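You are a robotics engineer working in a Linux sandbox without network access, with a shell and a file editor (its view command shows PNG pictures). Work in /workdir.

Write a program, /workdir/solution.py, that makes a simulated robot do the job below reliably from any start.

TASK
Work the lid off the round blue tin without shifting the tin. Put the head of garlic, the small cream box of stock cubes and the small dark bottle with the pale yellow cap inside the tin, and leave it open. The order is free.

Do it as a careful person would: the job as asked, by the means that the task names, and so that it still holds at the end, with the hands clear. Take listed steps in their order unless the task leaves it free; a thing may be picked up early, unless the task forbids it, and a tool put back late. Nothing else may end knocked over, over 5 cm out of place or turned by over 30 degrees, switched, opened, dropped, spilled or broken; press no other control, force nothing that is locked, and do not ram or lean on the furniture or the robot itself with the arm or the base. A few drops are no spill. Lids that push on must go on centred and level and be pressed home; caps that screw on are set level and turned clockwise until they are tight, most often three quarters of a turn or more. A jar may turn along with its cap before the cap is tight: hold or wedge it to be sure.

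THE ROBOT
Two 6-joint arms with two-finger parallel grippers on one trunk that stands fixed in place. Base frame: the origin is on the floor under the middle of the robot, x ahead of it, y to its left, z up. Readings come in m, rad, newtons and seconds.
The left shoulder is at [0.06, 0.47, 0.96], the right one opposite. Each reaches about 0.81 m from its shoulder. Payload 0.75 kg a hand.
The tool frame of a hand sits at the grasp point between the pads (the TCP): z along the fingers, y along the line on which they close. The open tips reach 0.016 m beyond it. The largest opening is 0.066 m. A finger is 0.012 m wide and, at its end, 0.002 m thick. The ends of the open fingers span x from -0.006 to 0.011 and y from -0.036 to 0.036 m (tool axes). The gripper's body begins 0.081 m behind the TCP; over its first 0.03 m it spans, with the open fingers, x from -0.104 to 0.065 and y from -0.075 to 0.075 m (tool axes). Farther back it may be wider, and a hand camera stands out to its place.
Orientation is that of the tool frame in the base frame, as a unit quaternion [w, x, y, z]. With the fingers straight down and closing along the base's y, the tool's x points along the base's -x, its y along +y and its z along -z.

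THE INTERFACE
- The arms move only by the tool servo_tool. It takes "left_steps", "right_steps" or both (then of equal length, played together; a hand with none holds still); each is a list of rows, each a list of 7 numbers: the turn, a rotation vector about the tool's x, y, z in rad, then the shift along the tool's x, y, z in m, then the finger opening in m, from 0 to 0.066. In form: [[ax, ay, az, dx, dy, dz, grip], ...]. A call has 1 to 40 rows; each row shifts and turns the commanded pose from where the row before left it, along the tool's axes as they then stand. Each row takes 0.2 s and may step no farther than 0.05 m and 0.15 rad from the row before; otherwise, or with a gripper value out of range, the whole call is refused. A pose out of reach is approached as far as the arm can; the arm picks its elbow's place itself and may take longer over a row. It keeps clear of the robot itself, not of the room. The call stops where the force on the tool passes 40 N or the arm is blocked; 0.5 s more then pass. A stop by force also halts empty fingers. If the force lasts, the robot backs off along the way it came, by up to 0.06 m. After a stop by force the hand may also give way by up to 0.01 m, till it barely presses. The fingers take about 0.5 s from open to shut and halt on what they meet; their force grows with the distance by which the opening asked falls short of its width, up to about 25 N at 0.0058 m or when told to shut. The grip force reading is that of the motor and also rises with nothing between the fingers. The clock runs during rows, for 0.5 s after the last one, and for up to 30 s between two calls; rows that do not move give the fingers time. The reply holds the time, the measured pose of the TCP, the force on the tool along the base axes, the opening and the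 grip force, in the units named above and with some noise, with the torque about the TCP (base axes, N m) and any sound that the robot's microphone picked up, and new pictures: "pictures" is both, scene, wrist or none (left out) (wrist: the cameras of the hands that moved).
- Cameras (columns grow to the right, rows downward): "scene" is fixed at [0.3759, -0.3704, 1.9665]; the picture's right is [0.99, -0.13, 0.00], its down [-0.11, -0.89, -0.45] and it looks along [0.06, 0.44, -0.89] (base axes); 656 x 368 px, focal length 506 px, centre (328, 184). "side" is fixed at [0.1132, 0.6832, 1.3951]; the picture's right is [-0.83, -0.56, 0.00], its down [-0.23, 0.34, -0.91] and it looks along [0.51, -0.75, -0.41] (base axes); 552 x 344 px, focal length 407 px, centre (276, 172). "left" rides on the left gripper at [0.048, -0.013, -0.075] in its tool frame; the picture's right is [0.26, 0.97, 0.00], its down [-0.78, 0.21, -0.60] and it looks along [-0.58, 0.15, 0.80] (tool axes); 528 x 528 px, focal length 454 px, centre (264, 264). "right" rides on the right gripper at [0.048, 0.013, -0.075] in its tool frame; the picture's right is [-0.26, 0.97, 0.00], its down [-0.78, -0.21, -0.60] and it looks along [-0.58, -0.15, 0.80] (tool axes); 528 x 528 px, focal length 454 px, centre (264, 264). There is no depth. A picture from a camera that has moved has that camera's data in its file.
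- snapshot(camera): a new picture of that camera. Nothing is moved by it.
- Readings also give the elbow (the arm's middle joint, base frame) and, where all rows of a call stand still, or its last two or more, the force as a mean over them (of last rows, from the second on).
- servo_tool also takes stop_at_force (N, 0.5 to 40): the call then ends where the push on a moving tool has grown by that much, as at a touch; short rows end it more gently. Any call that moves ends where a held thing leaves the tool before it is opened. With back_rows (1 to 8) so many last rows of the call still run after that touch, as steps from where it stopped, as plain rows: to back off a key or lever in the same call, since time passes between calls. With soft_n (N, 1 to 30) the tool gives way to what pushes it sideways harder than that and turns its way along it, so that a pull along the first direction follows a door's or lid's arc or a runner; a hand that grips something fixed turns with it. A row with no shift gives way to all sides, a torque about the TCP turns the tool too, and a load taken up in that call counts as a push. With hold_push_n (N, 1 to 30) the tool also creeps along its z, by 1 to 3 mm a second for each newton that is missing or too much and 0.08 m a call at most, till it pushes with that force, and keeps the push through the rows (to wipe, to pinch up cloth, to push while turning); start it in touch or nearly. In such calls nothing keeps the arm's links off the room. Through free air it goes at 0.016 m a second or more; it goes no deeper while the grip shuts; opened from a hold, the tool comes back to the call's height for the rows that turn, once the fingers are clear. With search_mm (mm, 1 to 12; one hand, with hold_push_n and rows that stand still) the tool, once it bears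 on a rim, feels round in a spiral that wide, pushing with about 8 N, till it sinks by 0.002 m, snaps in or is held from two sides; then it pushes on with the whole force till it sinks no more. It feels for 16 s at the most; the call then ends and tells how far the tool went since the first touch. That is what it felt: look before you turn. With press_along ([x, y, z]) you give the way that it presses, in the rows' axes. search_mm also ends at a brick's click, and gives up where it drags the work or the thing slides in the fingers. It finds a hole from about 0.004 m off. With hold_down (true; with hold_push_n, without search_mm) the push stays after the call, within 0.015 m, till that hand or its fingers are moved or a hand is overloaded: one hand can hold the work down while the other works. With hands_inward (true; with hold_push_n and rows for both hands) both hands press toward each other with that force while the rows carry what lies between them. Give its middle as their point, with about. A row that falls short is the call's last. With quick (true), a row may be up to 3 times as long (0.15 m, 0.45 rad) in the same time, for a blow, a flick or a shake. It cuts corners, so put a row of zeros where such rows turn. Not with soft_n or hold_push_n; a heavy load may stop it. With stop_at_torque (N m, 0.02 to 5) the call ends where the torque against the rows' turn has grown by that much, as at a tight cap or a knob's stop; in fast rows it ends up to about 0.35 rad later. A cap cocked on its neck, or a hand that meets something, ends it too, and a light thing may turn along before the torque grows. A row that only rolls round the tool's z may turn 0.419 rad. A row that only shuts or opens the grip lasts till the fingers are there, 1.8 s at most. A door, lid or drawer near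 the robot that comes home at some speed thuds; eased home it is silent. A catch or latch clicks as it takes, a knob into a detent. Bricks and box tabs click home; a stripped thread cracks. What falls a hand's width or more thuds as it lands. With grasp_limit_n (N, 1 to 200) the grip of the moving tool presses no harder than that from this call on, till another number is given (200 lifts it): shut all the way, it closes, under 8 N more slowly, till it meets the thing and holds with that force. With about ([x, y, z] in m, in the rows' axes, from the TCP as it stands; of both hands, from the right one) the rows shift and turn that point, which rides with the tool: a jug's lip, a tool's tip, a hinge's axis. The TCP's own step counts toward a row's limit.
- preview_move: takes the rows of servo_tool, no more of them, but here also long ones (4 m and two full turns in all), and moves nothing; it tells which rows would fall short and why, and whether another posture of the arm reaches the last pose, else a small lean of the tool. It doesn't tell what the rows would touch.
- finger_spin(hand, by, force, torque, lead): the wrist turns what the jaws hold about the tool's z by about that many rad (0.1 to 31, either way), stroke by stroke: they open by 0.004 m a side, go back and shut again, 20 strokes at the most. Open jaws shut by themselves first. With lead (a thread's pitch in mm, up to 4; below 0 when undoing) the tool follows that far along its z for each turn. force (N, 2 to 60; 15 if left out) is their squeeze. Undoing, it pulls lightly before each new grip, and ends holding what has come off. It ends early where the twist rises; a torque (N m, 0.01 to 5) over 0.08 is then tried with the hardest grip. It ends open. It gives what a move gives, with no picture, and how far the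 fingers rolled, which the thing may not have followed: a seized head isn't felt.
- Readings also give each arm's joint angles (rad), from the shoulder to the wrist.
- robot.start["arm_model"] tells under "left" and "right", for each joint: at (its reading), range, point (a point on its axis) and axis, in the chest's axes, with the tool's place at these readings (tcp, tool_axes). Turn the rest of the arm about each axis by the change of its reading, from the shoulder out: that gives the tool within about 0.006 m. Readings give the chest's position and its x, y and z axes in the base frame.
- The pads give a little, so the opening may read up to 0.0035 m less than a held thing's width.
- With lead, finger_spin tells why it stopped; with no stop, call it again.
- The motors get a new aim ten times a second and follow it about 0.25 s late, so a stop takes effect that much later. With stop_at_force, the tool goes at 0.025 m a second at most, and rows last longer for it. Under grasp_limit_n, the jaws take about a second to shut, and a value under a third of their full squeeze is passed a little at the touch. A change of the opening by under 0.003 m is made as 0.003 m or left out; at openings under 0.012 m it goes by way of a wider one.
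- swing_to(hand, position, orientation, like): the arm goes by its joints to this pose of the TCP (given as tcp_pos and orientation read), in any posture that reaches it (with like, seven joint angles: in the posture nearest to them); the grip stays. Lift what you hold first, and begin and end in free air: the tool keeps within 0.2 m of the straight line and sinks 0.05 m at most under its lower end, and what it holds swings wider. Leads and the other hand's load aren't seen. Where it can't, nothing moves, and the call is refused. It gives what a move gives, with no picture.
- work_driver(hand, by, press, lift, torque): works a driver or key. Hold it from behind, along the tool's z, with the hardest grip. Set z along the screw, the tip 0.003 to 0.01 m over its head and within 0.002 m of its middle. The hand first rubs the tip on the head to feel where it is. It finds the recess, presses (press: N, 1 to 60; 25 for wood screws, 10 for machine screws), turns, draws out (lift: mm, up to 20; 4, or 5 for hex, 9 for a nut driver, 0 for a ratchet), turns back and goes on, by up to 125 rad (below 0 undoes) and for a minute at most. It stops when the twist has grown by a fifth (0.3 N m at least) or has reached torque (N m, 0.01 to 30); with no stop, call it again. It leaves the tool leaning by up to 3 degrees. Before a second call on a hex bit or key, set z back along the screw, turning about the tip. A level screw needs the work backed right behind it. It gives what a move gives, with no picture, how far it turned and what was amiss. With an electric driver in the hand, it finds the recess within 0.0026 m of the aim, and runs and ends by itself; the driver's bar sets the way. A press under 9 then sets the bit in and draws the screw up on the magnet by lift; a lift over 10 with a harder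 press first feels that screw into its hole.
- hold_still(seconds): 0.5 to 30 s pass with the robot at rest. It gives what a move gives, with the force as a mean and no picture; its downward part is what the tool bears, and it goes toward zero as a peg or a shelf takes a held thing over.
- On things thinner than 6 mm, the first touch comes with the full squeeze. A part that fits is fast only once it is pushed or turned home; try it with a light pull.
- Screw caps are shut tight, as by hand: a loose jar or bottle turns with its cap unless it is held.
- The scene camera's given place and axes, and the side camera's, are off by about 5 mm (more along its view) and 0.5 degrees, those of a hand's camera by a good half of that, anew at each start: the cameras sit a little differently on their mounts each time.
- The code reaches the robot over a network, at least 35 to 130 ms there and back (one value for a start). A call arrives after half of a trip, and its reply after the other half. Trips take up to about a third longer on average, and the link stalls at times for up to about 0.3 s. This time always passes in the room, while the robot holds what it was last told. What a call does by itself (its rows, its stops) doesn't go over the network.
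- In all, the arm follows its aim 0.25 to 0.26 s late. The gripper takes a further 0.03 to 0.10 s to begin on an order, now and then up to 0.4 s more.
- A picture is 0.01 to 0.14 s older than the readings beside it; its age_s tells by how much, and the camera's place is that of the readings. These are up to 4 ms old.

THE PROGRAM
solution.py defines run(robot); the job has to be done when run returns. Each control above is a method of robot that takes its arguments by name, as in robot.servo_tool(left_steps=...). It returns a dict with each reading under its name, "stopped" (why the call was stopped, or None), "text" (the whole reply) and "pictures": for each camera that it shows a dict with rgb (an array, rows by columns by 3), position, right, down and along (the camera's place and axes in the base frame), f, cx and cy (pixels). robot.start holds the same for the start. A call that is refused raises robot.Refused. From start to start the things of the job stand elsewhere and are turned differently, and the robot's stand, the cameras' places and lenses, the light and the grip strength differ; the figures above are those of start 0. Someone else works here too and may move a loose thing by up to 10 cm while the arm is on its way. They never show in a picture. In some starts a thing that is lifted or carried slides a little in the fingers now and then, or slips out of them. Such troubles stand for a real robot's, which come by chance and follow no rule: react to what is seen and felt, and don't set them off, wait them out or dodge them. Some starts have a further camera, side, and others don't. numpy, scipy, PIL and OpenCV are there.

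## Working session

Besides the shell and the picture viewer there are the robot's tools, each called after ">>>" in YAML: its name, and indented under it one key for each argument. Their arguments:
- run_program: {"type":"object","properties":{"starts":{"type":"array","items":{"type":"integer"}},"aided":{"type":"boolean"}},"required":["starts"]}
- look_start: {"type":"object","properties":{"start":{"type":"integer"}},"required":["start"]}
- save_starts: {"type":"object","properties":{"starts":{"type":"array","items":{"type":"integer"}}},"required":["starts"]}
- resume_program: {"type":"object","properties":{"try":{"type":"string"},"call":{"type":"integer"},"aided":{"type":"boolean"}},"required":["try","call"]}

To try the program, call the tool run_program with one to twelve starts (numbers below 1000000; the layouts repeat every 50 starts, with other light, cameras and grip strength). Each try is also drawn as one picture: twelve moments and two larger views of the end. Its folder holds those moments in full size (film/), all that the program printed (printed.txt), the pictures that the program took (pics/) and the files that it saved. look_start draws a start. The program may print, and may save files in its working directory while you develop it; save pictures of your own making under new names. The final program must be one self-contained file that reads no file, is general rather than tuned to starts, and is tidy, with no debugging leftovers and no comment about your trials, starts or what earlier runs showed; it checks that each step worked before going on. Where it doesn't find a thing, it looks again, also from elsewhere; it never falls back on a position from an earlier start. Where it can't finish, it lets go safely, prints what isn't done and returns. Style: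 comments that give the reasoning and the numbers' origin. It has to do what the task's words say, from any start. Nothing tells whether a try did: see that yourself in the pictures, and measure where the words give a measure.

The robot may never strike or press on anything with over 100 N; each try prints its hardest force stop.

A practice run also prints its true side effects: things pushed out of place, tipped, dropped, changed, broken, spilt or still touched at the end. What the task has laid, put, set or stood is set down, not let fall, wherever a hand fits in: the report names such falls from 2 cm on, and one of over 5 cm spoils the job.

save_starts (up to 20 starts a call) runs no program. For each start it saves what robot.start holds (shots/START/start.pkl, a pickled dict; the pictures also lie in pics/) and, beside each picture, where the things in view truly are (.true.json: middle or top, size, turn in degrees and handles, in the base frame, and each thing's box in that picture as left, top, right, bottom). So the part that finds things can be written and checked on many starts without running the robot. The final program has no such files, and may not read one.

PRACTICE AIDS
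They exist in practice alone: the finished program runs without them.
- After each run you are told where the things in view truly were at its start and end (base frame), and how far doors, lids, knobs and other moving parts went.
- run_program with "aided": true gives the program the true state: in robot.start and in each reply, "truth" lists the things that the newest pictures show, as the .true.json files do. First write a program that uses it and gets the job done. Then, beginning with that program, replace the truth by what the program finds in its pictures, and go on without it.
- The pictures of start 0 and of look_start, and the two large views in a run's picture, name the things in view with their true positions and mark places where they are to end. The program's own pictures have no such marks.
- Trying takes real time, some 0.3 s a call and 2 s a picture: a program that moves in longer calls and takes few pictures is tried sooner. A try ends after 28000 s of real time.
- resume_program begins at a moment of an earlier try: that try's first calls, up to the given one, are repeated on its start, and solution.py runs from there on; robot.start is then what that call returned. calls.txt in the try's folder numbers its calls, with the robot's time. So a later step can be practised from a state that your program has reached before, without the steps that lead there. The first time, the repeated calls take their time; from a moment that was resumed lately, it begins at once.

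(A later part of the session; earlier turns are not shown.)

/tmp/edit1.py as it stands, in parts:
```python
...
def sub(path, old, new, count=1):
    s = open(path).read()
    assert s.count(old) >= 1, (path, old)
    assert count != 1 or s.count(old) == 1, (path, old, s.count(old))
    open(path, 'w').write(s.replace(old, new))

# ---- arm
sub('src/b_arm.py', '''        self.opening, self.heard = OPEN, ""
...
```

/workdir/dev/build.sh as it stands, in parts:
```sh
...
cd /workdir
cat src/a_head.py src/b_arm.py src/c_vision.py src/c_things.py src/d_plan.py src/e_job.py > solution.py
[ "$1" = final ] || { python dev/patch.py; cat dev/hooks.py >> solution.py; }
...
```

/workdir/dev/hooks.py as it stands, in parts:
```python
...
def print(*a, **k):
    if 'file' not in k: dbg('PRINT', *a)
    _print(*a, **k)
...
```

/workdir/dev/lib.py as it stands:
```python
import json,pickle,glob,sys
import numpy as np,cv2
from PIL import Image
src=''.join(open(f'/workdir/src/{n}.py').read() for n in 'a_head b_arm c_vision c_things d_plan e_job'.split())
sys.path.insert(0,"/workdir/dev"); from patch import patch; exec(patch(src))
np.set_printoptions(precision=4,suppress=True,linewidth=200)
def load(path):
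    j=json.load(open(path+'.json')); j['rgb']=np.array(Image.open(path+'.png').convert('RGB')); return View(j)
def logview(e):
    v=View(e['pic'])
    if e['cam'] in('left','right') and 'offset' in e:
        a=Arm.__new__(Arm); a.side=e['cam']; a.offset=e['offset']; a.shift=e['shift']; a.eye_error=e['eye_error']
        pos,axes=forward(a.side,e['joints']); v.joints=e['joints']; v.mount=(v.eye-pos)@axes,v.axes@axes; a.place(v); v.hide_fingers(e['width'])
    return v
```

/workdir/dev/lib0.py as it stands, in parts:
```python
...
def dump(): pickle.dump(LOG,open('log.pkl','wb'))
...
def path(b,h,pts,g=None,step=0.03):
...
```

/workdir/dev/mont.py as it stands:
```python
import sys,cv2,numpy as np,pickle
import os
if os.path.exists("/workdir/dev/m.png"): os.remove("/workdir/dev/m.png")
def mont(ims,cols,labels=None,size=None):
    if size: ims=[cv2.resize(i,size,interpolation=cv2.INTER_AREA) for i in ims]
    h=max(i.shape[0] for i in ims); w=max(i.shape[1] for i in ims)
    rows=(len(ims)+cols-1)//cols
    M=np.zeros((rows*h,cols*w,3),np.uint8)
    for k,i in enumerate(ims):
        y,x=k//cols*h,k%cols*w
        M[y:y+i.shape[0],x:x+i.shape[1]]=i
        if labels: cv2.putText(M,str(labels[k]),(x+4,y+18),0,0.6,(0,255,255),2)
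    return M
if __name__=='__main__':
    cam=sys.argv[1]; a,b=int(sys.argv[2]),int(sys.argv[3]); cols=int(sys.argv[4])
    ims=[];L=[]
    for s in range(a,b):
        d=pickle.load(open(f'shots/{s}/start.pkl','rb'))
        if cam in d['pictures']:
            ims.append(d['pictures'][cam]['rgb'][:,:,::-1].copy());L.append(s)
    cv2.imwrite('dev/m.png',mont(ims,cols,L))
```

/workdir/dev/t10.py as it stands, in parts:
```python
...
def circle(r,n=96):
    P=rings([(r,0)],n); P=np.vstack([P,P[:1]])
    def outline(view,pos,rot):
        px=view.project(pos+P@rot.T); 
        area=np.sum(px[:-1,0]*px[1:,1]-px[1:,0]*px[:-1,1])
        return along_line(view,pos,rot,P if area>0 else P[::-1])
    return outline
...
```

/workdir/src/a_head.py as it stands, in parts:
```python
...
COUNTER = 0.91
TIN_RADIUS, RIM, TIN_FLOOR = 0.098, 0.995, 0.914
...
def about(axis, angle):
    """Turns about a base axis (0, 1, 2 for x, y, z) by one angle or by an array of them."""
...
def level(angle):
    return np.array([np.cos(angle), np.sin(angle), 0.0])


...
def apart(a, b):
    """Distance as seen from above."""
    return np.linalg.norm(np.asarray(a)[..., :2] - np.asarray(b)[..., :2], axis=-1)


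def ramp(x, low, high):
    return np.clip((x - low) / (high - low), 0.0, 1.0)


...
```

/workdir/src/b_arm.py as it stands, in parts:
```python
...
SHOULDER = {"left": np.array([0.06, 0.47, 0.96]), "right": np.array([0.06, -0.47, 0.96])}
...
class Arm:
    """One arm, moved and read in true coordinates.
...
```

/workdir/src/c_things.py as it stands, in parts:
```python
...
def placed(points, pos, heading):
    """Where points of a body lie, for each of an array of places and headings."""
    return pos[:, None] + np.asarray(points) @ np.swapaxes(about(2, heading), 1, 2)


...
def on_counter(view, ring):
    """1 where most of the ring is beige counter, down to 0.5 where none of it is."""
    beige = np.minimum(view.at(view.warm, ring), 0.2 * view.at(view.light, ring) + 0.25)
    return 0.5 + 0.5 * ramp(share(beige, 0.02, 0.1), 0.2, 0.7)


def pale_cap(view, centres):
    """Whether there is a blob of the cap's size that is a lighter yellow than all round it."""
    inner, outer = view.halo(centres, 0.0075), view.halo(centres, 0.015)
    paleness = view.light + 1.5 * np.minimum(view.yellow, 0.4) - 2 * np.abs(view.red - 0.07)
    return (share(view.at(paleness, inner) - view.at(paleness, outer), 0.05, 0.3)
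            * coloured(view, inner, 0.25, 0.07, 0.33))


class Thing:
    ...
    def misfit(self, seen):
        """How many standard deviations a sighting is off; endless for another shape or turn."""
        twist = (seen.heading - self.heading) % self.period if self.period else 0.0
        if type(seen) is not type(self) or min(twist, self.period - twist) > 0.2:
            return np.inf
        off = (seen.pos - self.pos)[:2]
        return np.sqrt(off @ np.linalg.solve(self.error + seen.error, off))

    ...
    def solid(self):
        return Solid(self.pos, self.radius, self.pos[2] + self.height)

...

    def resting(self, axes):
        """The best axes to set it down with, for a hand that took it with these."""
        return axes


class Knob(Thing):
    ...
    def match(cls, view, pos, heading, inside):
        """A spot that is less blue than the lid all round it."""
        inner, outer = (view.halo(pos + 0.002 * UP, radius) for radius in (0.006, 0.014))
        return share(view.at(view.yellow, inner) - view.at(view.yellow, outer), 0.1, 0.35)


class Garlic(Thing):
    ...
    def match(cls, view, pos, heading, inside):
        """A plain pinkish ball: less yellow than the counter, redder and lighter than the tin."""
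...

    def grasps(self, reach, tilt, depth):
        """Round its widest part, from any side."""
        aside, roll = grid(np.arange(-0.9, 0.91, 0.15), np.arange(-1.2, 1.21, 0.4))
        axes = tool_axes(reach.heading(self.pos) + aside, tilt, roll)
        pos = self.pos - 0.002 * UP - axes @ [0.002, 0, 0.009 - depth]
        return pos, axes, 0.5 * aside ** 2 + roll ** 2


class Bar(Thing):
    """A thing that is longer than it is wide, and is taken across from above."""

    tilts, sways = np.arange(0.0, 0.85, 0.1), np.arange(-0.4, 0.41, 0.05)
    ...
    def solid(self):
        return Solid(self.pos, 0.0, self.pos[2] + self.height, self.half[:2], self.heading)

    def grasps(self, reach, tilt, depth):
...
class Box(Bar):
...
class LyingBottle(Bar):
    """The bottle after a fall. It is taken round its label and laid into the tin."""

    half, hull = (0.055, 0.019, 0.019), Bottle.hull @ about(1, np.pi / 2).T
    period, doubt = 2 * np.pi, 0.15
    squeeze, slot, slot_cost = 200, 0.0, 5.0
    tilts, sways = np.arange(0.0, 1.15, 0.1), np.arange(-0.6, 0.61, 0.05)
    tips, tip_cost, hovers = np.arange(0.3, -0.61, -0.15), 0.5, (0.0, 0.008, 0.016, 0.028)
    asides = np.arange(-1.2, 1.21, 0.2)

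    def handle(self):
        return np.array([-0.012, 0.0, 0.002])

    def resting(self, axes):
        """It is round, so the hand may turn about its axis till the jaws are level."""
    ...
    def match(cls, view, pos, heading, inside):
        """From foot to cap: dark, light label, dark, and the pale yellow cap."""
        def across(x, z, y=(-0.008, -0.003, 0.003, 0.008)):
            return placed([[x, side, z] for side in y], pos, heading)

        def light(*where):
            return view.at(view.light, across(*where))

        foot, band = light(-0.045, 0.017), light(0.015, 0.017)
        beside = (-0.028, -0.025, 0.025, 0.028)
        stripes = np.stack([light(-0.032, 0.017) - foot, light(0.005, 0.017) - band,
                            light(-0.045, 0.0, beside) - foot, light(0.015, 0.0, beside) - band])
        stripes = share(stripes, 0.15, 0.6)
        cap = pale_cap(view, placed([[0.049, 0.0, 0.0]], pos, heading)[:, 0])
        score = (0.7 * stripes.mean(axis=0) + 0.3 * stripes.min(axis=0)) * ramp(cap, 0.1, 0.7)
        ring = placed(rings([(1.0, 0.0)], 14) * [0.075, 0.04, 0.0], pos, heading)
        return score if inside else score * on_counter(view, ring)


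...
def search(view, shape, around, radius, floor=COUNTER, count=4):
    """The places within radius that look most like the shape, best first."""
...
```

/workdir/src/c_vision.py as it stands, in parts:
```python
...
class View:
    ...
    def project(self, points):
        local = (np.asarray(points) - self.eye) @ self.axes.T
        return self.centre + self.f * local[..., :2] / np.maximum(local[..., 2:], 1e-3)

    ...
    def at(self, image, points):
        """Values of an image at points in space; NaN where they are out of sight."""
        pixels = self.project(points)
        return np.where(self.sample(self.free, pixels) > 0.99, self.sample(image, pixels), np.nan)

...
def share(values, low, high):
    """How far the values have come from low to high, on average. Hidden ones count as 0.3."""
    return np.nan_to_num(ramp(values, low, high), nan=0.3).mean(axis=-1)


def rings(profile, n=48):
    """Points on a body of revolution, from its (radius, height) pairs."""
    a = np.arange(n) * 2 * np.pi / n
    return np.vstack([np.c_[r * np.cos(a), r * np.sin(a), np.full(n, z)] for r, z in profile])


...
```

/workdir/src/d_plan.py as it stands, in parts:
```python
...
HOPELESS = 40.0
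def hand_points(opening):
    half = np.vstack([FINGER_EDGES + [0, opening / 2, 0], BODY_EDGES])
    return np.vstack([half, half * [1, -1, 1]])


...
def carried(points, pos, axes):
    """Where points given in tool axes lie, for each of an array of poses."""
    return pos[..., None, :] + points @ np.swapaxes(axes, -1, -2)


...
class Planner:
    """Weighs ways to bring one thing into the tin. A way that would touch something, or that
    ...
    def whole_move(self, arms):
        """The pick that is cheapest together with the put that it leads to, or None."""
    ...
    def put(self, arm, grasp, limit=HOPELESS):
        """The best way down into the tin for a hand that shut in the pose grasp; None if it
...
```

View /workdir/dev/m.png

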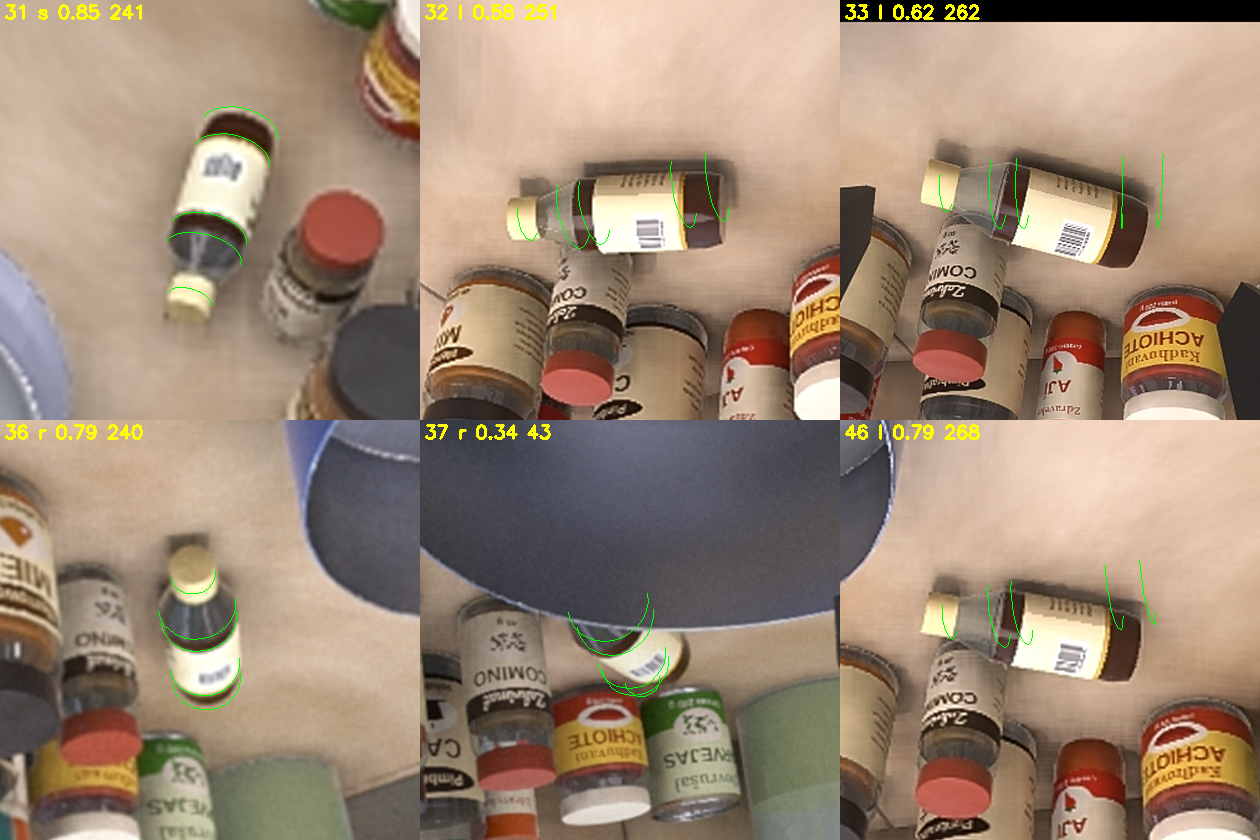

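```bash
cd /workdir; cat > dev/mklying.py <<'EOF'
import sys; sys.path.insert(0,'/workdir/dev')
import pickle,glob,numpy as np
out=[]; neg=[]
for r in sorted(glob.glob('/workdir/runs/0*')):
    try: L=pickle.load(open(r+'/log.pkl','rb'))
    except Exception: continue
    seen=[]; last=None
    for i,e in enumerate(L):
        if not isinstance(e,dict) or 'T' not in e or 'tag' not in e: continue
        t=e['T'].get('bottle of vanilla essence')
        if e['cam']!='scene' and 'eye_error' not in e: continue
        if t and t.get('tilt',0)>80 and t['centre'][2]<0.94:
            key=np.r_[e['pic']['position'],t['centre']]
            if any(np.linalg.norm(key-k)<0.012 for k in seen): continue
            seen.append(key); out.append(dict(e,run=r[-12:],i=i))
pickle.dump(out,open('/workdir/dev/lying.pkl','wb'))
from collections import Counter
print(Counter((e['run'],tuple(e['T']['bottle of vanilla essence']['centre']),e['T']['bottle of vanilla essence']['yaw']) for e in out))
EOF
python dev/mklying.py; cat dev/t28.py | head -40; cat dev/t26.py
```

```text
Counter({('023_start200', (0.694, 0.117, 0.929), -29.0): 15, ('022_start152', (0.687, -0.034, 0.929), 49.0): 10, ('023_start201', (0.624, 0.15, 0.929), 150.0): 10, ('023_start201', (0.485, 0.087, 0.933), -161.0): 2, ('/012_start11', (0.607, -0.003, 0.929), 60.0): 1, ('s/012_start2', (0.648, -0.02, 0.929), 61.0): 1, ('023_start201', (0.484, 0.086, 0.933), -160.0): 1})
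from lib import *
import collections
best=collections.defaultdict(list)
for f in sorted(glob.glob('runs/01[78]*/log.pkl')):
    L=pickle.load(open(f,'rb'))
    for i,e in enumerate(L):
        o=e['T'].get('bottle of vanilla essence')
        if not o or o['foot_top_z'][0]>0.9115 or o['tilt']>5 or 'bring' not in e['tag'] or 'put_in' in e['tag']: continue
        v=logview(e); c=np.array(o['centre'])
        if e['cam']!='scene' and (apart(v.on_level([264,170],0.96),c)>0.12 or 'pick_up' in e['tag']): continue
        if e['cam']=='scene' and i>12: continue
        u=search(v,Bottle,c,0.03,count=1); l=search(v,LyingBottle,c,0.12 if e['cam']!='scene' else .4,count=2)
        print(f.split('/')[1],i,e['cam'],round(float(u[0].score),2) if u else 0,[(round(float(t.score),2),round(float(apart(t.pos,c)*1000)),round(np.degrees(t.heading))) for t in l])
# Monte Carlo of the planner on fallen and moved things
import json,time,os
from lib import *
class R: start={s+k:v for s in SHOULDER for k,v in (('_joint angles',[0,0,0,1,0,1,0]),('_width',.066))}
arms=[Arm(R,s) for s in SHOULDER]
LAY=json.load(open('dev/layouts.json'))
mode=sys.argv[1]; rng=np.random.default_rng(int(sys.argv[2]) if sys.argv[2:] else 0)
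def near(cls,l,tin,heading,r=0.08):
    while True:
        p=np.r_[np.array(l[:2])+r*np.sqrt(rng.random())*level(rng.random()*7)[:2],COUNTER+cls.height]; t=cls(p,heading)
        h=p+t.hull@about(2,heading).T
        if apart(h,tin).min()>TIN_RADIUS+0.002 and p[0]>tin[0]-0.145 and p[0]<tin[0]+0.27: return t
for s,l in LAY.items():
    tin=np.r_[l['tin'],RIM]
    T=[c(np.r_[l[k][:2],z],np.radians(l[k][2])) for c,k,z in ((Box,'box',.935),(Garlic,'gar',.933),(Bottle,'bot',.965))]
    if 'f' in mode: T[0]=near(FlatBox,l['box'],tin,rng.random()*np.pi)
    if 't' in mode: T[0]=near(TallBox,l['box'],tin,rng.random()*np.pi)
    if 'b' in mode: T[0]=near(Box,l['box'],tin,rng.random()*np.pi,.1)
    if 'g' in mode: T[1]=near(Garlic,l['gar'],tin,0,.1)
    if 'u' in mode: T[2]=near(Bottle,l['bot'],tin,0,.1)
    if 'l' in mode: T[2]=near(LyingBottle,l['bot'],tin,rng.random()*2*np.pi)
    o=f'{s:>2}'; t0=time.time()
    for i,t in enumerate(T):
        P=Planner(t,tin,[u.solid() for u in T if u is not t],[])
        p=P.whole_move(arms)
        if not p: o+=f' | NONE at {t.pos[:2].round(2)} h{np.degrees(t.heading):.0f} wall {1000*(apart(t.pos+t.hull@about(2,t.heading).T,tin).min()-TIN_RADIUS):.0f}'; continue
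        q=P.put(p.arm,p.poses[-1]); T[i]=q.end; d=q.end.pos-tin
        tl=lambda A:np.degrees(np.arccos(-A[2,2]))
        o+=f' | {p.arm.side[0]} {p.cost:4.1f}+{q.cost:4.1f} t{tl(p.poses[-1][1]):2.0f} g{p.gap*1000:3.0f},{q.gap*1000:3.0f} h{q.hover*1000:2.0f},{q.drop*1000:2.0f} r{np.hypot(*d[:2])*1000:2.0f}@{np.degrees(np.arctan2(d[1],d[0])):4.0f}'
    print(o,f'{time.time()-t0:.0f}s',flush=True)
```

```bash
cd /workdir; cat > dev/t32.py <<'EOF'
import sys; sys.path.insert(0,'/workdir/dev')
from lib import *
D=pickle.load(open('/workdir/dev/lying.pkl','rb'))
for e in D:
    t=e['T']['bottle of vanilla essence']; c=np.array(t['centre']); v=logview(e); ins=c[2]>0.931
    f=search(v,LyingBottle,c,0.07 if ins else 0.12,floor=TIN_FLOOR if ins else COUNTER)
    tr=[s for s in f if apart(s.pos,c)<0.022]; fa=[s.score for s in f if apart(s.pos,c)>=0.022]
    o=''
    if tr:
        s=tr[0]; h=(np.degrees(s.heading)-t['yaw']+90+90)%180-90; s0=LyingBottle(c,s.heading,error=np.eye(2)*.002**2)
        o=f'{s.score:.2f} d{((s.pos-c)[:2]*1000).round()} h{h:4.0f} chi{s0.misfit(s):4.1f}'
    print(e['run'][-8:],e['i'],e['cam'][0],e['tag'].split('>')[-2][:8],'|',o,'| false',round(max(fa,default=0),2))
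EOF
python dev/t32.py > /tmp/old.txt
cat > /tmp/edit4.py <<'EOF'
s=open('src/c_things.py').read()
a=s.index('        """From foot to cap: dark, light label'); b=s.index('        ring = placed(rings([(1.0, 0.0)], 14)')
s=s[:a]+'''        """From foot to cap: dark, light label, dark, and the pale yellow cap. The stripes have
        to run right across the side that faces the camera, and the dark foot to end there."""
        axis = about(2, heading)[..., 0]
        side = np.cross(axis, view.eye - pos)
        side /= np.linalg.norm(side, axis=1, keepdims=True)
        front = np.cross(side, axis)

        def light(x, angles=(-1.0, -0.35, 0.35, 1.0), radius=0.019):
            out = np.cos(angles)[:, None] * front[:, None] + np.sin(angles)[:, None] * side[:, None]
            return view.at(view.light, (pos + x * axis)[:, None] + radius * out)

        foot, band = light(-0.046), light(0.015)
        beside = light(-0.046, (-1.6, -1.5, 1.5, 1.6), 0.026)
        stripes = np.stack([light(-0.032) - foot, light(0.005) - band, beside - foot], axis=-1)
        lines = share(stripes[..., :2], 0.15, 0.6)
        score = (0.6 * lines.mean(axis=1) + 0.25 * lines.min(axis=1)
                 + 0.15 * share(stripes[..., 2], 0.15, 0.6))
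        score *= ramp(pale_cap(view, pos + 0.048 * axis), 0.1, 0.7)
'''+s[b:]
open('src/c_things.py','w').write(s)
EOF
python /tmp/edit4.py; python dev/t32.py > /tmp/new.txt; paste -d' ' /tmp/old.txt <(cut -d'|' -f2- /tmp/new.txt | sed 's/^/ ==> /')
```

```text
_start11 36 s do | 0.83 d[6. 7.] h   0 chi 0.8 | false 0.21  ==>  0.85 d[6. 6.] h   0 chi 0.8 | false 0.2
2_start2 39 s do | 0.28 d[ 4. 13.] h -12 chi 1.1 | false 0.49  ==>  0.33 d[-0.  6.] h  -2 chi 0.4 | false 0.35
start152 43 s overlook | 0.81 d[ 3. -0.] h   1 chi 0.2 | false 0.23  ==>  0.85 d[3. 0.] h  -0 chi 0.3 | false 0.24
start152 44 r confirm | 0.29 d[ -8. -11.] h  42 chi 1.2 | false 0.31  ==>   | false 0.27
start152 45 l sweep |  | false 0  ==>   | false 0
start152 46 l sweep | 0.69 d[2. 3.] h   1 chi 0.6 | false 0.37  ==>  0.37 d[-9. -2.] h -19 chi 1.3 | false 0.28
start152 47 l sweep | 0.64 d[5. 2.] h   2 chi 0.8 | false 0.31  ==>  0.29 d[16.  3.] h  -6 chi 1.9 | false 0.37
start152 48 r sweep | 0.25 d[18.  7.] h -52 chi 1.7 | false 0.43  ==>  0.17 d[17.  5.] h -51 chi 1.6 | false 0.3
start152 49 r sweep | 0.40 d[-18. -10.] h -38 chi 1.8 | false 0.54  ==>  0.41 d[ -5. -11.] h -20 chi 1.7 | false 0.52
start152 50 r confirm |  | false 0.29  ==>   | false 0.12
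start152 51 r confirm |  | false 0.21  ==>   | false 0.17
start152 52 r bring |  | false 0.11  ==>   | false 0.11
start200 31 s overlook | 0.85 d[ 1. -4.] h   0 chi 0.3 | false 0.2  ==>  0.83 d[-0. -5.] h  -1 chi 0.4 | false 0.18
start200 32 l confirm | 0.58 d[-9. -4.] h  10 chi 1.8 | false 0.31  ==>  0.85 d[-1. -9.] h  -0 chi 1.4 | false 0.31
start200 33 l confirm | 0.62 d[-15.   1.] h  21 chi 2.2 | false 0.39  ==>  0.85 d[-0. -8.] h   1 chi 2.1 | false 0.37
start200 36 r confirm | 0.79 d[ 2. -6.] h  -1 chi 0.8 | false 0.21  ==>  0.52 d[ 2. -6.] h   2 chi 0.8 | false 0.22
start200 37 r confirm |  | false 0.54  ==>   | false 0.43
start200 40 l confirm | 0.50 d[-8. -6.] h   9 chi 2.0 | false 0.29  ==>  0.75 d[ -1. -11.] h  -1 chi 1.7 | false 0.39
start200 45 l sweep |  | false 0.14  ==>   | false 0.07
start200 46 l sweep | 0.79 d[-20.   2.] h  27 chi 2.1 | false 0.36  ==>  0.85 d[ -1. -10.] h   0 chi 1.7 | false 0.37
start200 47 l sweep | 0.15 d[-16.  -2.] h  23 chi 1.5 | false 0.17  ==>  0.15 d[-10.  -4.] h  16 chi 1.2 | false 0.14
start200 48 r sweep |  | false 0.04  ==>   | false 0.04
start200 49 r sweep | 0.80 d[-1. -6.] h   1 chi 0.7 | false 0.59  ==>  0.65 d[ 3. -7.] h  -2 chi 1.2 | false 0.28
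start200 50 r confirm | 0.74 d[ 4. -5.] h  -1 chi 0.9 | false 0.23  ==>  0.48 d[ 4. -5.] h   1 chi 0.9 | false 0.16
start200 51 l confirm | 0.58 d[-10.  -3.] h  10 chi 1.9 | false 0.35  ==>  0.85 d[-2. -8.] h  -0 chi 1.4 | false 0.42
start200 52 r confirm | 0.49 d[ 5. -5.] h   1 chi 0.9 | false 0.2  ==>  0.37 d[ 3. -3.] h   5 chi 0.6 | false 0.18
start200 141 l confirm | 0.56 d[-9. -5.] h  10 chi 1.9 | false 0.33  ==>  0.85 d[ -1. -10.] h  -0 chi 1.6 | false 0.29
start201 31 s overlook | 0.64 d[ 8. -7.] h  -0 chi 0.7 | false 0.18  ==>  0.61 d[ 7. -7.] h   1 chi 0.6 | false 0.21
start201 32 l confirm | 0.55 d[-3. -3.] h  10 chi 0.9 | false 0.31  ==>  0.85 d[ 3. -6.] h   1 chi 0.8 | false 0.3
start201 33 l confirm | 0.62 d[12.  0.] h  73 chi 1.9 | false 0.39  ==>  0.80 d[ 5. -8.] h   2 chi 1.9 | false 0.42
start201 35 l sweep |  | false 0.06  ==>   | false 0.05
start201 36 l sweep | 0.42 d[ 8. -2.] h  81 chi 0.8 | false 0.48  ==>  0.85 d[ 4. -8.] h   3 chi 1.3 | false 0.36
start201 37 l sweep | 0.30 d[-1. -6.] h  10 chi 1.2 | false 0.28  ==>  0.54 d[ 4. -8.] h   3 chi 1.6 | false 0.21
start201 38 r sweep |  | false 0  ==>   | false 0
start201 39 r sweep | 0.62 d[ 6. -7.] h   2 chi 1.6 | false 0.38  ==>  0.65 d[  6. -10.] h   1 chi 1.8 | false 0.33
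start201 40 r confirm | 0.35 d[ 10. -11.] h   5 chi 2.1 | false 0.26  ==>  0.20 d[ 7. -9.] h   9 chi 1.5 | false 0.12
start201 45 l bring | 0.66 d[ 3. -7.] h   4 chi 1.3 | false 0.41  ==>  0.85 d[ 5. -8.] h   2 chi 1.6 | false 0.23Traceback (most recent call last):
  File "/workdir/dev/t32.py", line 12, in <module>
    print(e['run'][-8:],e['i'],e['cam'][0],e['tag'].split('>')[-2][:8],'|',o,'| false',round(max(fa,default=0),2))
                                           ~~~~~~~~~~~~~~~~~~~^^^^
IndexError: list index out of range
Traceback (most recent call last):
  File "/workdir/dev/t32.py", line 12, in <module>
    print(e['run'][-8:],e['i'],e['cam'][0],e['tag'].split('>')[-2][:8],'|',o,'| false',round(max(fa,default=0),2))
                                           ~~~~~~~~~~~~~~~~~~~^^^^
IndexError: list index out of range
```

```bash
cd /workdir; sed -i "s/e\['tag'\].split('>')\[-2\]\[:8\]/e['tag'][-16:-8]/" dev/t32.py; cat > dev/t33.py <<'EOF'
import sys; sys.path.insert(0,'/workdir/dev')
from lib import *
from mont import mont
D=pickle.load(open('/workdir/dev/lying.pkl','rb')); ims=[];lab=[]
want=[tuple(x.split(':')) for x in sys.argv[1].split(',')]
off={'152':([3,1],49-90),'200':([0,-7],241),'201':([5,-8],None)}
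for e in D:
    if (e['run'][-3:],str(e['i'])) not in want: continue
    v=logview(e); t=e['T']['bottle of vanilla essence']; o,h=off[e['run'][-3:]]; c=np.array(t['centre'])+np.r_[o,0]/1000
    h=np.radians(h if h else t['yaw']-90)
    p=v.project(c); k=420/(2*0.075*v.f/np.linalg.norm(c-v.eye))
    M=np.array([[k,0,210-k*p[0]],[0,k,210-k*p[1]]]); im=cv2.warpAffine(v.rgb[:,:,::-1].copy(),M,(420,420),flags=cv2.INTER_CUBIC)
    pts=[]; at=v.at
    def spy(img,P): pts.append(np.array(P).reshape(-1,3)); return at(img,P)
    v.at=spy; s=LyingBottle.match(v,c[None],np.array([h]),True)
    for P in pts:
        for q in v.project(P)@M[:,:2].T+M[:,2]: cv2.circle(im,tuple(int(x) for x in q),2,(0,255,0),-1)
    ims.append(im); lab.append(f"{e['run'][-3:]}:{e['i']} {s[0]:.2f}")
cv2.imwrite('/workdir/dev/m.png',mont(ims,3,lab))
EOF
python dev/t33.py 152:46,152:47,200:33,200:36,200:50,201:37
```

```text
(no output)
```

View /workdir/dev/m.png

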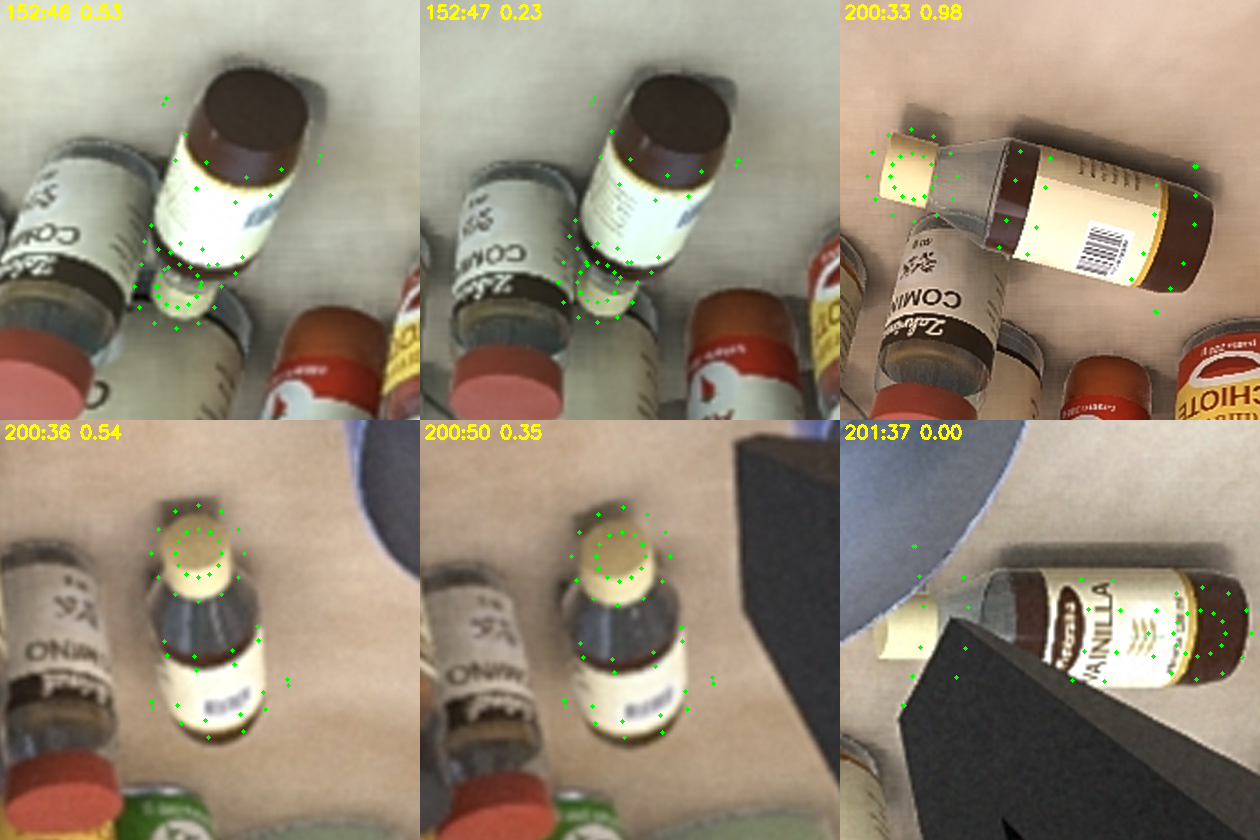

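```bash
cd /workdir; cat > dev/t34.py <<'EOF'
import sys; sys.path.insert(0,'/workdir/dev')
from lib import *
D=pickle.load(open('/workdir/dev/lying.pkl','rb'))
V=[(e,logview(e)) for e in D]
def mk(rd,fx,bx,wide,lab2,cap=(0.1,0.7)):
    def match(cls, view, pos, heading, inside):
        axis = about(2, heading)[..., 0]
        side = np.cross(axis, view.eye - pos)
        side /= np.linalg.norm(side, axis=1, keepdims=True)
        front = np.cross(side, axis)
        def light(x, radius=0.019, angles=(-wide, -0.3, 0.3, wide)):
            out = np.cos(angles)[:, None] * front[:, None] + np.sin(angles)[:, None] * side[:, None]
            return view.at(view.light, (pos + x * axis)[:, None] + radius * out)
        foot, band = light(fx,rd), light(bx,rd)
        beside = light(fx, 0.026, (-1.6, -1.5, 1.5, 1.6))
        top=np.fmax(light(0.005),light(lab2)) if lab2 is not None else light(0.005)
        stripes = np.stack([light(-0.031) - foot, top - band, beside - foot], axis=-1)
        lines = share(stripes[..., :2], 0.15, 0.6)
        score = (0.6 * lines.mean(axis=1) + 0.25 * lines.min(axis=1) + 0.15 * share(stripes[..., 2], 0.15, 0.6))
        score *= ramp(pale_cap(view, pos + 0.048 * axis), *cap)
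        ring = placed(rings([(1.0, 0.0)], 14) * [0.075, 0.04, 0.0], pos, heading)
        return score if inside else score * on_counter(view, ring)
    return classmethod(match)
ok={'11':[36],'t2':[39],'52':[43,46,47],'00':[31,32,33,36,40,46,49,50,52],'01':[31,32,33,36,37,39,45]}
for args in eval(sys.argv[1]):
    LyingBottle.match=mk(*args); T=[];F=[];H=[]
    for e,v in V:
        t=e['T']['bottle of vanilla essence']; c=np.array(t['centre']); ins=c[2]>0.931
        f=search(v,LyingBottle,c,0.07 if ins else 0.12,floor=TIN_FLOOR if ins else COUNTER)
        good=lambda s: apart(s.pos,c)<0.018 and abs((np.degrees(s.heading)-t['yaw']+180)%180-90)<12
        tr=[s for s in f if good(s)]; F.append(max([s.score for s in f if not good(s)],default=0))
        if ins or e['i'] in ok[e['run'][-2:]]: T.append(tr[0].score if tr else 0); H.append(abs((np.degrees(tr[0].heading)-t['yaw']+180)%180-90) if tr else 0)
    print(args,'T',(np.array(T)*100).astype(int),'mean',np.mean(T).round(2),'F',np.sort(F)[::-1][:4].round(2),'H',np.max(H).round(),flush=True)
EOF
python dev/t34.py "[(0.019,-0.046,0.015,1.0,None),(0.017,-0.048,0.016,1.0,None),(0.017,-0.048,0.016,0.85,-0.002),(0.017,-0.049,0.017,0.85,-0.002,(0.1,0.55)),(0.018,-0.048,0.016,0.8,-0.002,(0.1,0.55))]"
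```

```text
(0.019, -0.046, 0.015, 1.0, None) T [85 33 85  0  0 82 85 84 52 76 85 66 49 37 60 85 79 84 54 65 85 45 81 71] mean 0.64 F [0.53 0.45 0.43 0.42] H 5.0
(0.017, -0.048, 0.016, 1.0, None) T [85 33 85 71  0 85 85 85 62 75 85 76 56 40 62 85 85 84 55 82 79 47 81 74] mean 0.69 F [0.53 0.44 0.43 0.43] H 5.0
(0.017, -0.048, 0.016, 0.85, -0.002) T [85 36 85 83 84 85 85 85 76 77 85 82 71 67 69 84 85 85 55 83 81 55 80 84] mean 0.77 F [0.59 0.59 0.51 0.5 ] H 3.0
(0.017, -0.049, 0.017, 0.85, -0.002, (0.1, 0.55)) T [85 37 85 84 84 85 85 85 76 84 85 82 71 68 85 85 85 85 56 84 79  0 81 85] mean 0.76 F [0.69 0.68 0.63 0.62] H 4.0
(0.018, -0.048, 0.016, 0.8, -0.002, (0.1, 0.55)) T [85 37 85 84 84 85 85 85 77 85 85 81 73 69 85 85 85 85 56 83 79 61 81 85] mean 0.79 F [0.72 0.68 0.63 0.62] H 3.0
```

```bash
cd /workdir; cat > /tmp/edit5.py <<'EOF'
s=open('src/c_things.py').read()
a=s.index('        def light(x, angles=(-1.0'); b=s.index('        ring = placed(rings([(1.0, 0.0)], 14)')
s=s[:a]+'''        def light(x, radius=0.019, angles=(-0.85, -0.3, 0.3, 0.85)):
            out = np.cos(angles)[:, None] * front[:, None] + np.sin(angles)[:, None] * side[:, None]
            return view.at(view.light, (pos + x * axis)[:, None] + radius * out)

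        # The contents lie 2 mm inside the glass; the label's upper end has some dark print.
        foot, band = light(-0.048, 0.017), light(0.016, 0.017)
        stripes = light(-0.031) - foot, np.fmax(light(0.005), light(-0.002)) - band
        lines = share(np.stack(stripes, axis=-1), 0.15, 0.6)
        beside = share(light(-0.048, 0.026, (-1.6, -1.5, 1.5, 1.6)) - foot, 0.15, 0.6)
        score = 0.6 * lines.mean(axis=1) + 0.25 * lines.min(axis=1) + 0.15 * beside
        score *= ramp(pale_cap(view, pos + 0.048 * axis), 0.1, 0.7)
'''+s[b:]
open('src/c_things.py','w').write(s)
EOF
python /tmp/edit5.py; cd dev; sed -i "s#runs/01\[78\]\*#/workdir/runs/02[13]*#" t28.py; python t28.py | awk '{print $3,$4,$5,$6}' | tr -d '[(,' | sort -k3 -n -r | head -8
cat > t35.py <<'EOF'
from lib import *
class R: start={s+k:v for s in SHOULDER for k,v in (('_joint angles',[0,0,0,1,0,1,0]),('_width',.066))}
arms=[Arm(R,s) for s in SHOULDER]
def case(tin,box,gar,bot):
    tin=np.r_[tin,RIM]; T=[Box(np.r_[box[:2],.939],np.radians(box[2])),Garlic(np.r_[gar,.937])]; t=LyingBottle(np.r_[bot[:2],.929],np.radians(bot[2]))
    P=Planner(t,tin,[u.solid() for u in T],[]); p=P.whole_move(arms)
    if not p: print('NONE'); return
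    q=P.put(p.arm,p.poses[-1]); A=p.poses[-1][1]
    print(p.arm.side,round(p.cost,1),round(q.cost,1),'z',A[:,2].round(2),'y',A[:,1].round(2),'open',p.opening,'gaps',round(p.gap*1000),round(q.gap*1000),'drop',round(q.drop*1000))
case([.49,.03],[.476,.062,124],[.522,-.001],[.694,.117,241])
case([.44,-.12],[.479,-.084,-149],[.426,-.16],[.687,-.034,-41])
case([.44,.08],[.415,.121,-84],[.454,.049],[.624,.15,240])
EOF
python t35.py; cd ..; awk '/held thing left the tool\./{p=1} p' runs/023_start201/dbg.txt | grep -v " see " | tail -42 | cut -c1-150
```

```text
left 1.0 0.73 35
left 1.0 0.72 60
scene 0.79 0.56 193
scene 1.0 0.55 200
left 0.92 0.54 92
left 0.97 0.52 120
scene 0.87 0.49 219
scene 0.61 0.45 202
NONE
NONE
left 12.7 7.8 z [ 0.54  0.03 -0.84] y [-0.76  0.44 -0.48] open 0.055999999999999994 gaps 1 3 drop 0
[274]   go l [ 372.3  233.8 1201.6] tilt 7 err [-4.4 -1.9  1.5] [-0.2 -1.1 -0.1] trim [0. 0. 0.] w 0.066
[278]   go l [ 350.4  124.4 1190. ] tilt 15 err [-4.7 -3.1  2.6] [ 0.  -1.3  0. ] trim [0. 0. 0.] w 0.066
[285]   go l [ 270.  520. 1170.] tilt 9 err [-3.3  2.7 -3.2] [-1.2 -0.4 -0.2] trim [0. 0. 0.] w 0.066
[287]   go r [ 365.2 -327.4 1201.6] tilt 5 err [-0.3 -0.5 -2.5] [-0.7  0.1 -0.4] trim [0. 0. 0.] w 0.066
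[292]   go r [ 359.5 -191.6 1190. ] tilt 11 err [ 0.1  2.1 -1.4] [-0.7 -0.2 -0.5] trim [0. 0. 0.] w 0.066
[298]   go r [ 503.7 -289.3 1190. ] tilt 29 err [ 1.2 -1.9 -0.4] [-0.7 -0.1 -0.8] trim [0. 0. 0.] w 0.066
[304]   go r [ 270. -520. 1170.] tilt 8 err [-3.  -1.5 -0.2] [-0.   0.3 -0.6] trim [0. 0. 0.] w 0.066
[307]   go l [ 478.3  303.1 1190. ] tilt 19 err [-2.1  2.7  1.9] [-0.5 -0.8  0.3] trim [0. 0. 0.] w 0.066
[310]   go l [ 524.7  183.3 1077.8] tilt 15 err [0.2 1.7 4.1] [-0.2 -1.   0.1] trim [0. 0. 0.] w 0.066
[312]   go l [ 481.5  307.9 1190. ] tilt 19 err [-0.5  1.6  2.5] [-0.4 -0.7  0. ] trim [0. 0. 0.] w 0.066
[315]   go l [ 524.9  183.4 1077.8] tilt 16 err [-2.   1.  11.2] [-0.5 -1.3 -0.1] trim [0. 0. 0.] w 0.066
[315] PICK small bottle left cost 8.0 gap 4.6 open 56.0 err [-7.9  5.9  0. ]
[324]   go l [ 599.4  177.3 1006.5] tilt 24 err [ 0.9 -0.   5.5] [-0.4 -0.7 -0.2] trim [0. 0. 0.] w 0.066
[325]   grip l 0.055999999999999994 0.0561
[328]   go l [626.6 155.2 937.4] tilt 23 err [1.6 0.9 1.5] [ 0.1 -0.5  0.2] trim [ 0.9 -0.   5.5] w 0.0561
[329]   grip l 0.0 0.0375
[329] GOT small bottle err [-2.4  4.6  0. ] w 0.0375
[331]   go l [ 591.1  175.4 1049.4] tilt 23 err [ 1.3  0.8 -4.8] [0.2 0.1 0.5] trim [ 0.9 -0.   5.5] w 0.0375
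[334]   go l [ 483.8   91.9 1057.2] tilt 15 err [-0.7  0.9 -3.2] [0.3 0.  0.2] trim [ 0.9 -0.   5.5] w 0.0375
[335]   go l [ 483.8   91.9 1057.2] tilt 15 err [-1.2 -0.6  5.4] [-0.4 -0.3 -0.1] trim [0.1 0.9 2.3] w 0.0375
[336]   go l [ 483.8   91.9 1034.2] tilt 11 err [-0.3 -0.3 -2.4] [ 0.3  0.3 -0.1] trim [0.1 0.9 2.3] w 0.0375
[338]   go l [ 483.8   91.9 1009.2] tilt 8 err [ 0.3 -0.5 -1.1] [ 0.2  0.1 -0. ] trim [0.1 0.9 2.3] w 0.0375
[339]   go l [483.8  91.9 989.2] tilt 7 err [ 0.7 -0.4 -0.5] [-0.  -0.1 -0.2] trim [0.1 0.9 2.3] w 0.0375
[340]   cr l [483.9  91.9 985.2] err [ 1.4 -0.8  0.2]
[341]   cr l [483.9  91.9 981.2] err [ 0.6 -0.1 -4.3]
[342]   cr l [483.9  91.9 973.2] err [ 1.5 -1.6 -0.3]
[343]   cr l [483.8  91.9 969.2] err [ 1.2 -0.8 -1.9]
[344]   cr l [483.8  91.9 965.2] err [ 1.3 -0.6  1.5]
[345]   cr l [483.8  91.9 961.2] err [ 2.9  0.9 -1.9]
[346]   cr l [483.8  91.9 957.2] err [ 2.3 -0.  -0.9]
[347]   cr l [483.8  91.9 953.2] err [ 1.5 -1.8 -0.1]
[348]   cr l [483.8  91.9 949.2] err [ 1.2 -2.  -2.9]
[348] DOWN -2.9 (0.003,) ('foot', np.float64(-2.0), 'tilt', 89) w 0.0369
[349]   go l [485.   89.8 946.3] tilt 5 err [-0.   0.  -0.6] [ 0. -0.  0.] trim [0.1 0.9 2.3] w 0.0369
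[350]   grip l 0.05 0.0498
[353]   go l [ 483.8   91.9 1057.2] tilt 15 err [-0.4 -0.5 -1.4] [ 0.   0.1 -0.2] trim [0.1 0.9 2.3] w 0.0501
[353] PUT small bottle [ 42.5  11.4 -62. ]
[354]   grip l 0.066 0.066
[356]   go l [ 367.1  124.7 1148.3] tilt 6 err [ 0.1 -0.1 -3.1] [ 0.4 -0.2  0. ] trim [0.1 0.9 2.3] w 0.066
[356] INSIDE small bottle 0.61 true-planned [ 2.5 -4.4  0. ] tilt 90
[360]   go l [ 270.  520. 1170.] tilt 8 err [-0.7  2.  -4.1] [-1.1  0.1 -0.1] trim [0.1 0.9 2.3] w 0.066
[360] PRINT Done.
```

```bash
cd /workdir; for s in 0 1; do python dev/t26.py l $s | awk -F'|' '{print $1,$4}' > /tmp/l_old$s.txt & done; wait
cat > /tmp/edit6.py <<'EOF'
exec(open('/tmp/edit1.py').read().split('# ---- arm')[0])
sub('src/c_things.py', "np.arange(0.0, 1.15, 0.1), np.arange(-0.6, 0.61, 0.05)", "np.arange(0.0, 1.15, 0.1), np.arange(-0.9, 0.91, 0.05)")
sub('src/c_things.py', '''    def resting(self, axes):
        """It is round,''', '''    def grasps(self, reach, tilt, depth):
        """Far off and across the reach, it takes a hand that leans well to the side. That stops
        where its lower fingertip meets the counter, and is no use short of the bottle's axis."""
        pos, axes, cost = super().grasps(reach, tilt, depth)
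        lowest = carried(hand_points(self.width + 0.006), pos, axes)[..., 2].min(axis=1)
        short = np.maximum(COUNTER - lowest, 0) / -axes[:, 2, 2]
        beyond = ((pos - self.pos) * axes[..., 2] * (1 - level(self.heading) ** 2)).sum(axis=1)
        return pos - short[:, None] * axes[..., 2], axes, cost + 300 * short + HOPELESS * (short > 0.01)

    def resting(self, axes):
        """It is round,''')
EOF
python /tmp/edit6.py; sed -i '/beyond = ((pos - self.pos)/d' src/c_things.py; python dev/t35.py; for s in 0 1; do python dev/t26.py l $s | awk -F'|' '{print $4}' > /tmp/l_new$s.txt & done; wait; for s in 0 1; do paste /tmp/l_old$s.txt /tmp/l_new$s.txt; done
```

```text
left 19.0 11.7 z [ 0.58 -0.55 -0.61] y [ 0.54 -0.3   0.78] open 0.05 gaps 2 0 drop 7
NONE
left 12.3 7.7 z [ 0.54  0.03 -0.84] y [-0.76  0.44 -0.48] open 0.055999999999999994 gaps 1 3 drop 0
 0   NONE at [0.76 0.16] h229 wall 146 4s	 NONE at [0.76 0.16] h229 wall 146 5s
 1   l  0.5+ 8.9 t40 g 14,  3 h 0,14 r44@   0 5s	 l  0.5+ 8.9 t40 g 14,  3 h 0,14 r44@   0 5s
 2   NONE at [0.68 0.05] h196 wall 136 3s	 NONE at [0.68 0.05] h196 wall 136 5s
 3   l  0.7+18.3 t57 g 14,  0 h 0,14 r22@ 120 4s	 l  0.7+18.3 t57 g 14,  0 h 0,14 r22@ 120 5s
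 4   l  0.6+ 8.9 t40 g 14,  3 h 0,14 r44@   0 6s	 l  0.6+ 8.9 t40 g 14,  3 h 0,14 r44@   0 6s
 5   l  4.4+16.4 t53 g  5,  0 h 8,15 r33@ -30 5s	 l  4.4+16.4 t53 g  5,  0 h 8,15 r33@ -30 5s
 6   l 21.9+15.0 t41 g  0,  0 h16,16 r11@  75 4s	 l 16.0+14.2 t45 g  2,  0 h 8, 8 r11@ 105 6s
 7   l  1.0+11.0 t34 g 14,  3 h 0,15 r44@   0 7s	 l  1.0+11.0 t34 g 14,  3 h 0,15 r44@   0 7s
 8   NONE at [0.73 0.12] h247 wall 88 4s	 NONE at [0.73 0.12] h247 wall 88 4s
 9   l  0.6+18.4 t52 g 14,  0 h 8,16 r22@ -30 5s	 l  0.6+18.4 t52 g 14,  0 h 8,16 r22@ -30 5s
10   l 15.7+23.8 t49 g -1,  0 h16,24 r33@ 120 5s	 l 14.0+19.8 t49 g  0,  0 h 8,16 r33@ 120 6s
11   l  4.0+12.3 t46 g  7,  0 h 0,14 r44@  30 7s	 l  4.0+12.3 t46 g  7,  0 h 0,14 r44@  30 7s
12   l  6.6+14.3 t33 g  4,  0 h 0, 7 r33@ 120 6s	 l  6.6+14.3 t33 g  4,  0 h 0, 7 r33@ 120 7s
13   l  1.0+10.6 t34 g 14,  3 h 0,15 r44@  15 8s	 l  1.0+10.6 t34 g 14,  3 h 0,15 r44@  15 8s
14   NONE at [0.71 0.1 ] h82 wall 150 3s	 l 20.5+11.2 t55 g  2,  0 h 0, 8 r22@ 105 4s
15   l  0.7+ 8.9 t40 g 14,  3 h 0,14 r44@   0 6s	 l  0.7+ 8.9 t40 g 14,  3 h 0,14 r44@   0 6s
16   l  1.0+ 9.9 t23 g 14,  3 h16,16 r44@  15 4s	 l  1.0+ 9.9 t23 g 14,  3 h16,16 r44@  15 5s
17   l 12.6+10.0 t34 g  2,  0 h 0, 2 r22@ 120 4s	 l 11.8+10.0 t36 g  1,  0 h 0, 2 r22@ 120 6s
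18   l 11.7+14.4 t28 g  1,  0 h 8,16 r11@ 120 5s	 l 11.7+14.4 t28 g  1,  0 h 8,16 r11@ 120 7s
19   l 14.6+ 8.7 t35 g  1,  3 h 8,15 r44@  15 6s	 l 13.1+ 9.0 t33 g  1,  4 h 8,15 r44@   0 6s
 0   l  0.6+15.4 t46 g 14,  0 h 0,15 r44@  30 7s	 l  0.6+15.4 t46 g 14,  0 h 0,15 r44@  30 7s
 1   l  1.0+ 6.3 t23 g 14,  4 h 0, 8 r44@  30 6s	 l  1.0+ 6.3 t23 g 14,  4 h 0, 8 r44@  30 6s
 2   NONE at [0.68 0.04] h198 wall 132 3s	 NONE at [0.68 0.04] h198 wall 132 4s
 3   NONE at [0.69 0.07] h194 wall 93 3s	 l 18.6+17.6 t56 g  2,  0 h 8,16 r33@ 120 4s
 4   l  1.2+ 8.2 t40 g 14,  3 h 0,15 r44@  30 5s	 l  1.2+ 8.2 t40 g 14,  3 h 0,15 r44@  30 5s
 5   l  2.9+14.0 t34 g 14,  0 h 8,16 r33@ 120 4s	 l  2.9+14.0 t34 g 14,  0 h 8,16 r33@ 120 4s
 6   l  1.3+13.6 t52 g 14,  0 h 0,14 r22@ 105 6s	 l  1.3+13.6 t52 g 14,  0 h 0,14 r22@ 105 6s
 7   l  0.6+10.8 t34 g 14,  0 h 0, 7 r11@  60 7s	 l  0.6+10.8 t34 g 14,  0 h 0, 7 r11@  60 7s
 8   l  5.5+23.1 t58 g  7,  0 h 0,22 r33@ 120 6s	 l  5.5+23.1 t58 g  7,  0 h 0,22 r33@ 120 6s
 9   l  0.5+12.8 t52 g 14,  0 h 0,14 r22@ 120 5s	 l  0.5+12.8 t52 g 14,  0 h 0,14 r22@ 120 5s
10   NONE at [ 0.64 -0.01] h224 wall 14 4s	 NONE at [ 0.64 -0.01] h224 wall 14 4s
11   l  1.9+11.0 t40 g  8, -0 h 0, 7 r44@  30 5s	 l  1.9+11.0 t40 g  8, -0 h 0, 7 r44@  30 5s
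12   l 13.7+11.2 t34 g  2,  2 h 8,15 r44@  30 6s	 l 13.0+11.5 t36 g  1,  2 h 8,15 r44@  30 6s
13   l  4.1+11.8 t41 g  7,  0 h 0,15 r33@  30 9s	 l  4.1+11.8 t41 g  7,  0 h 0,15 r33@  30 9s
14   NONE at [0.67 0.03] h53 wall 87 3s	 NONE at [0.67 0.03] h53 wall 87 3s
15   l  1.2+ 8.9 t40 g 14,  3 h 0,14 r44@   0 6s	 l  1.2+ 8.9 t40 g 14,  3 h 0,14 r44@   0 7s
16   l 16.6+ 8.7 t35 g  1,  3 h 8,15 r44@  15 4s	 l 14.0+ 9.6 t38 g  2, -0 h 0,-0 r44@  30 5s
17   l  0.7+11.7 t52 g 14,  0 h 0,14 r11@ 105 4s	 l  0.7+11.7 t52 g 14,  0 h 0,14 r11@ 105 4s
18   NONE at [0.7  0.02] h232 wall 67 4s	 NONE at [0.7  0.02] h232 wall 67 5s
19   l  4.0+10.2 t36 g  7,  3 h 8,16 r44@   0 7s	 l  4.0+10.2 t36 g  7,  3 h 8,16 r44@   0 7s
```

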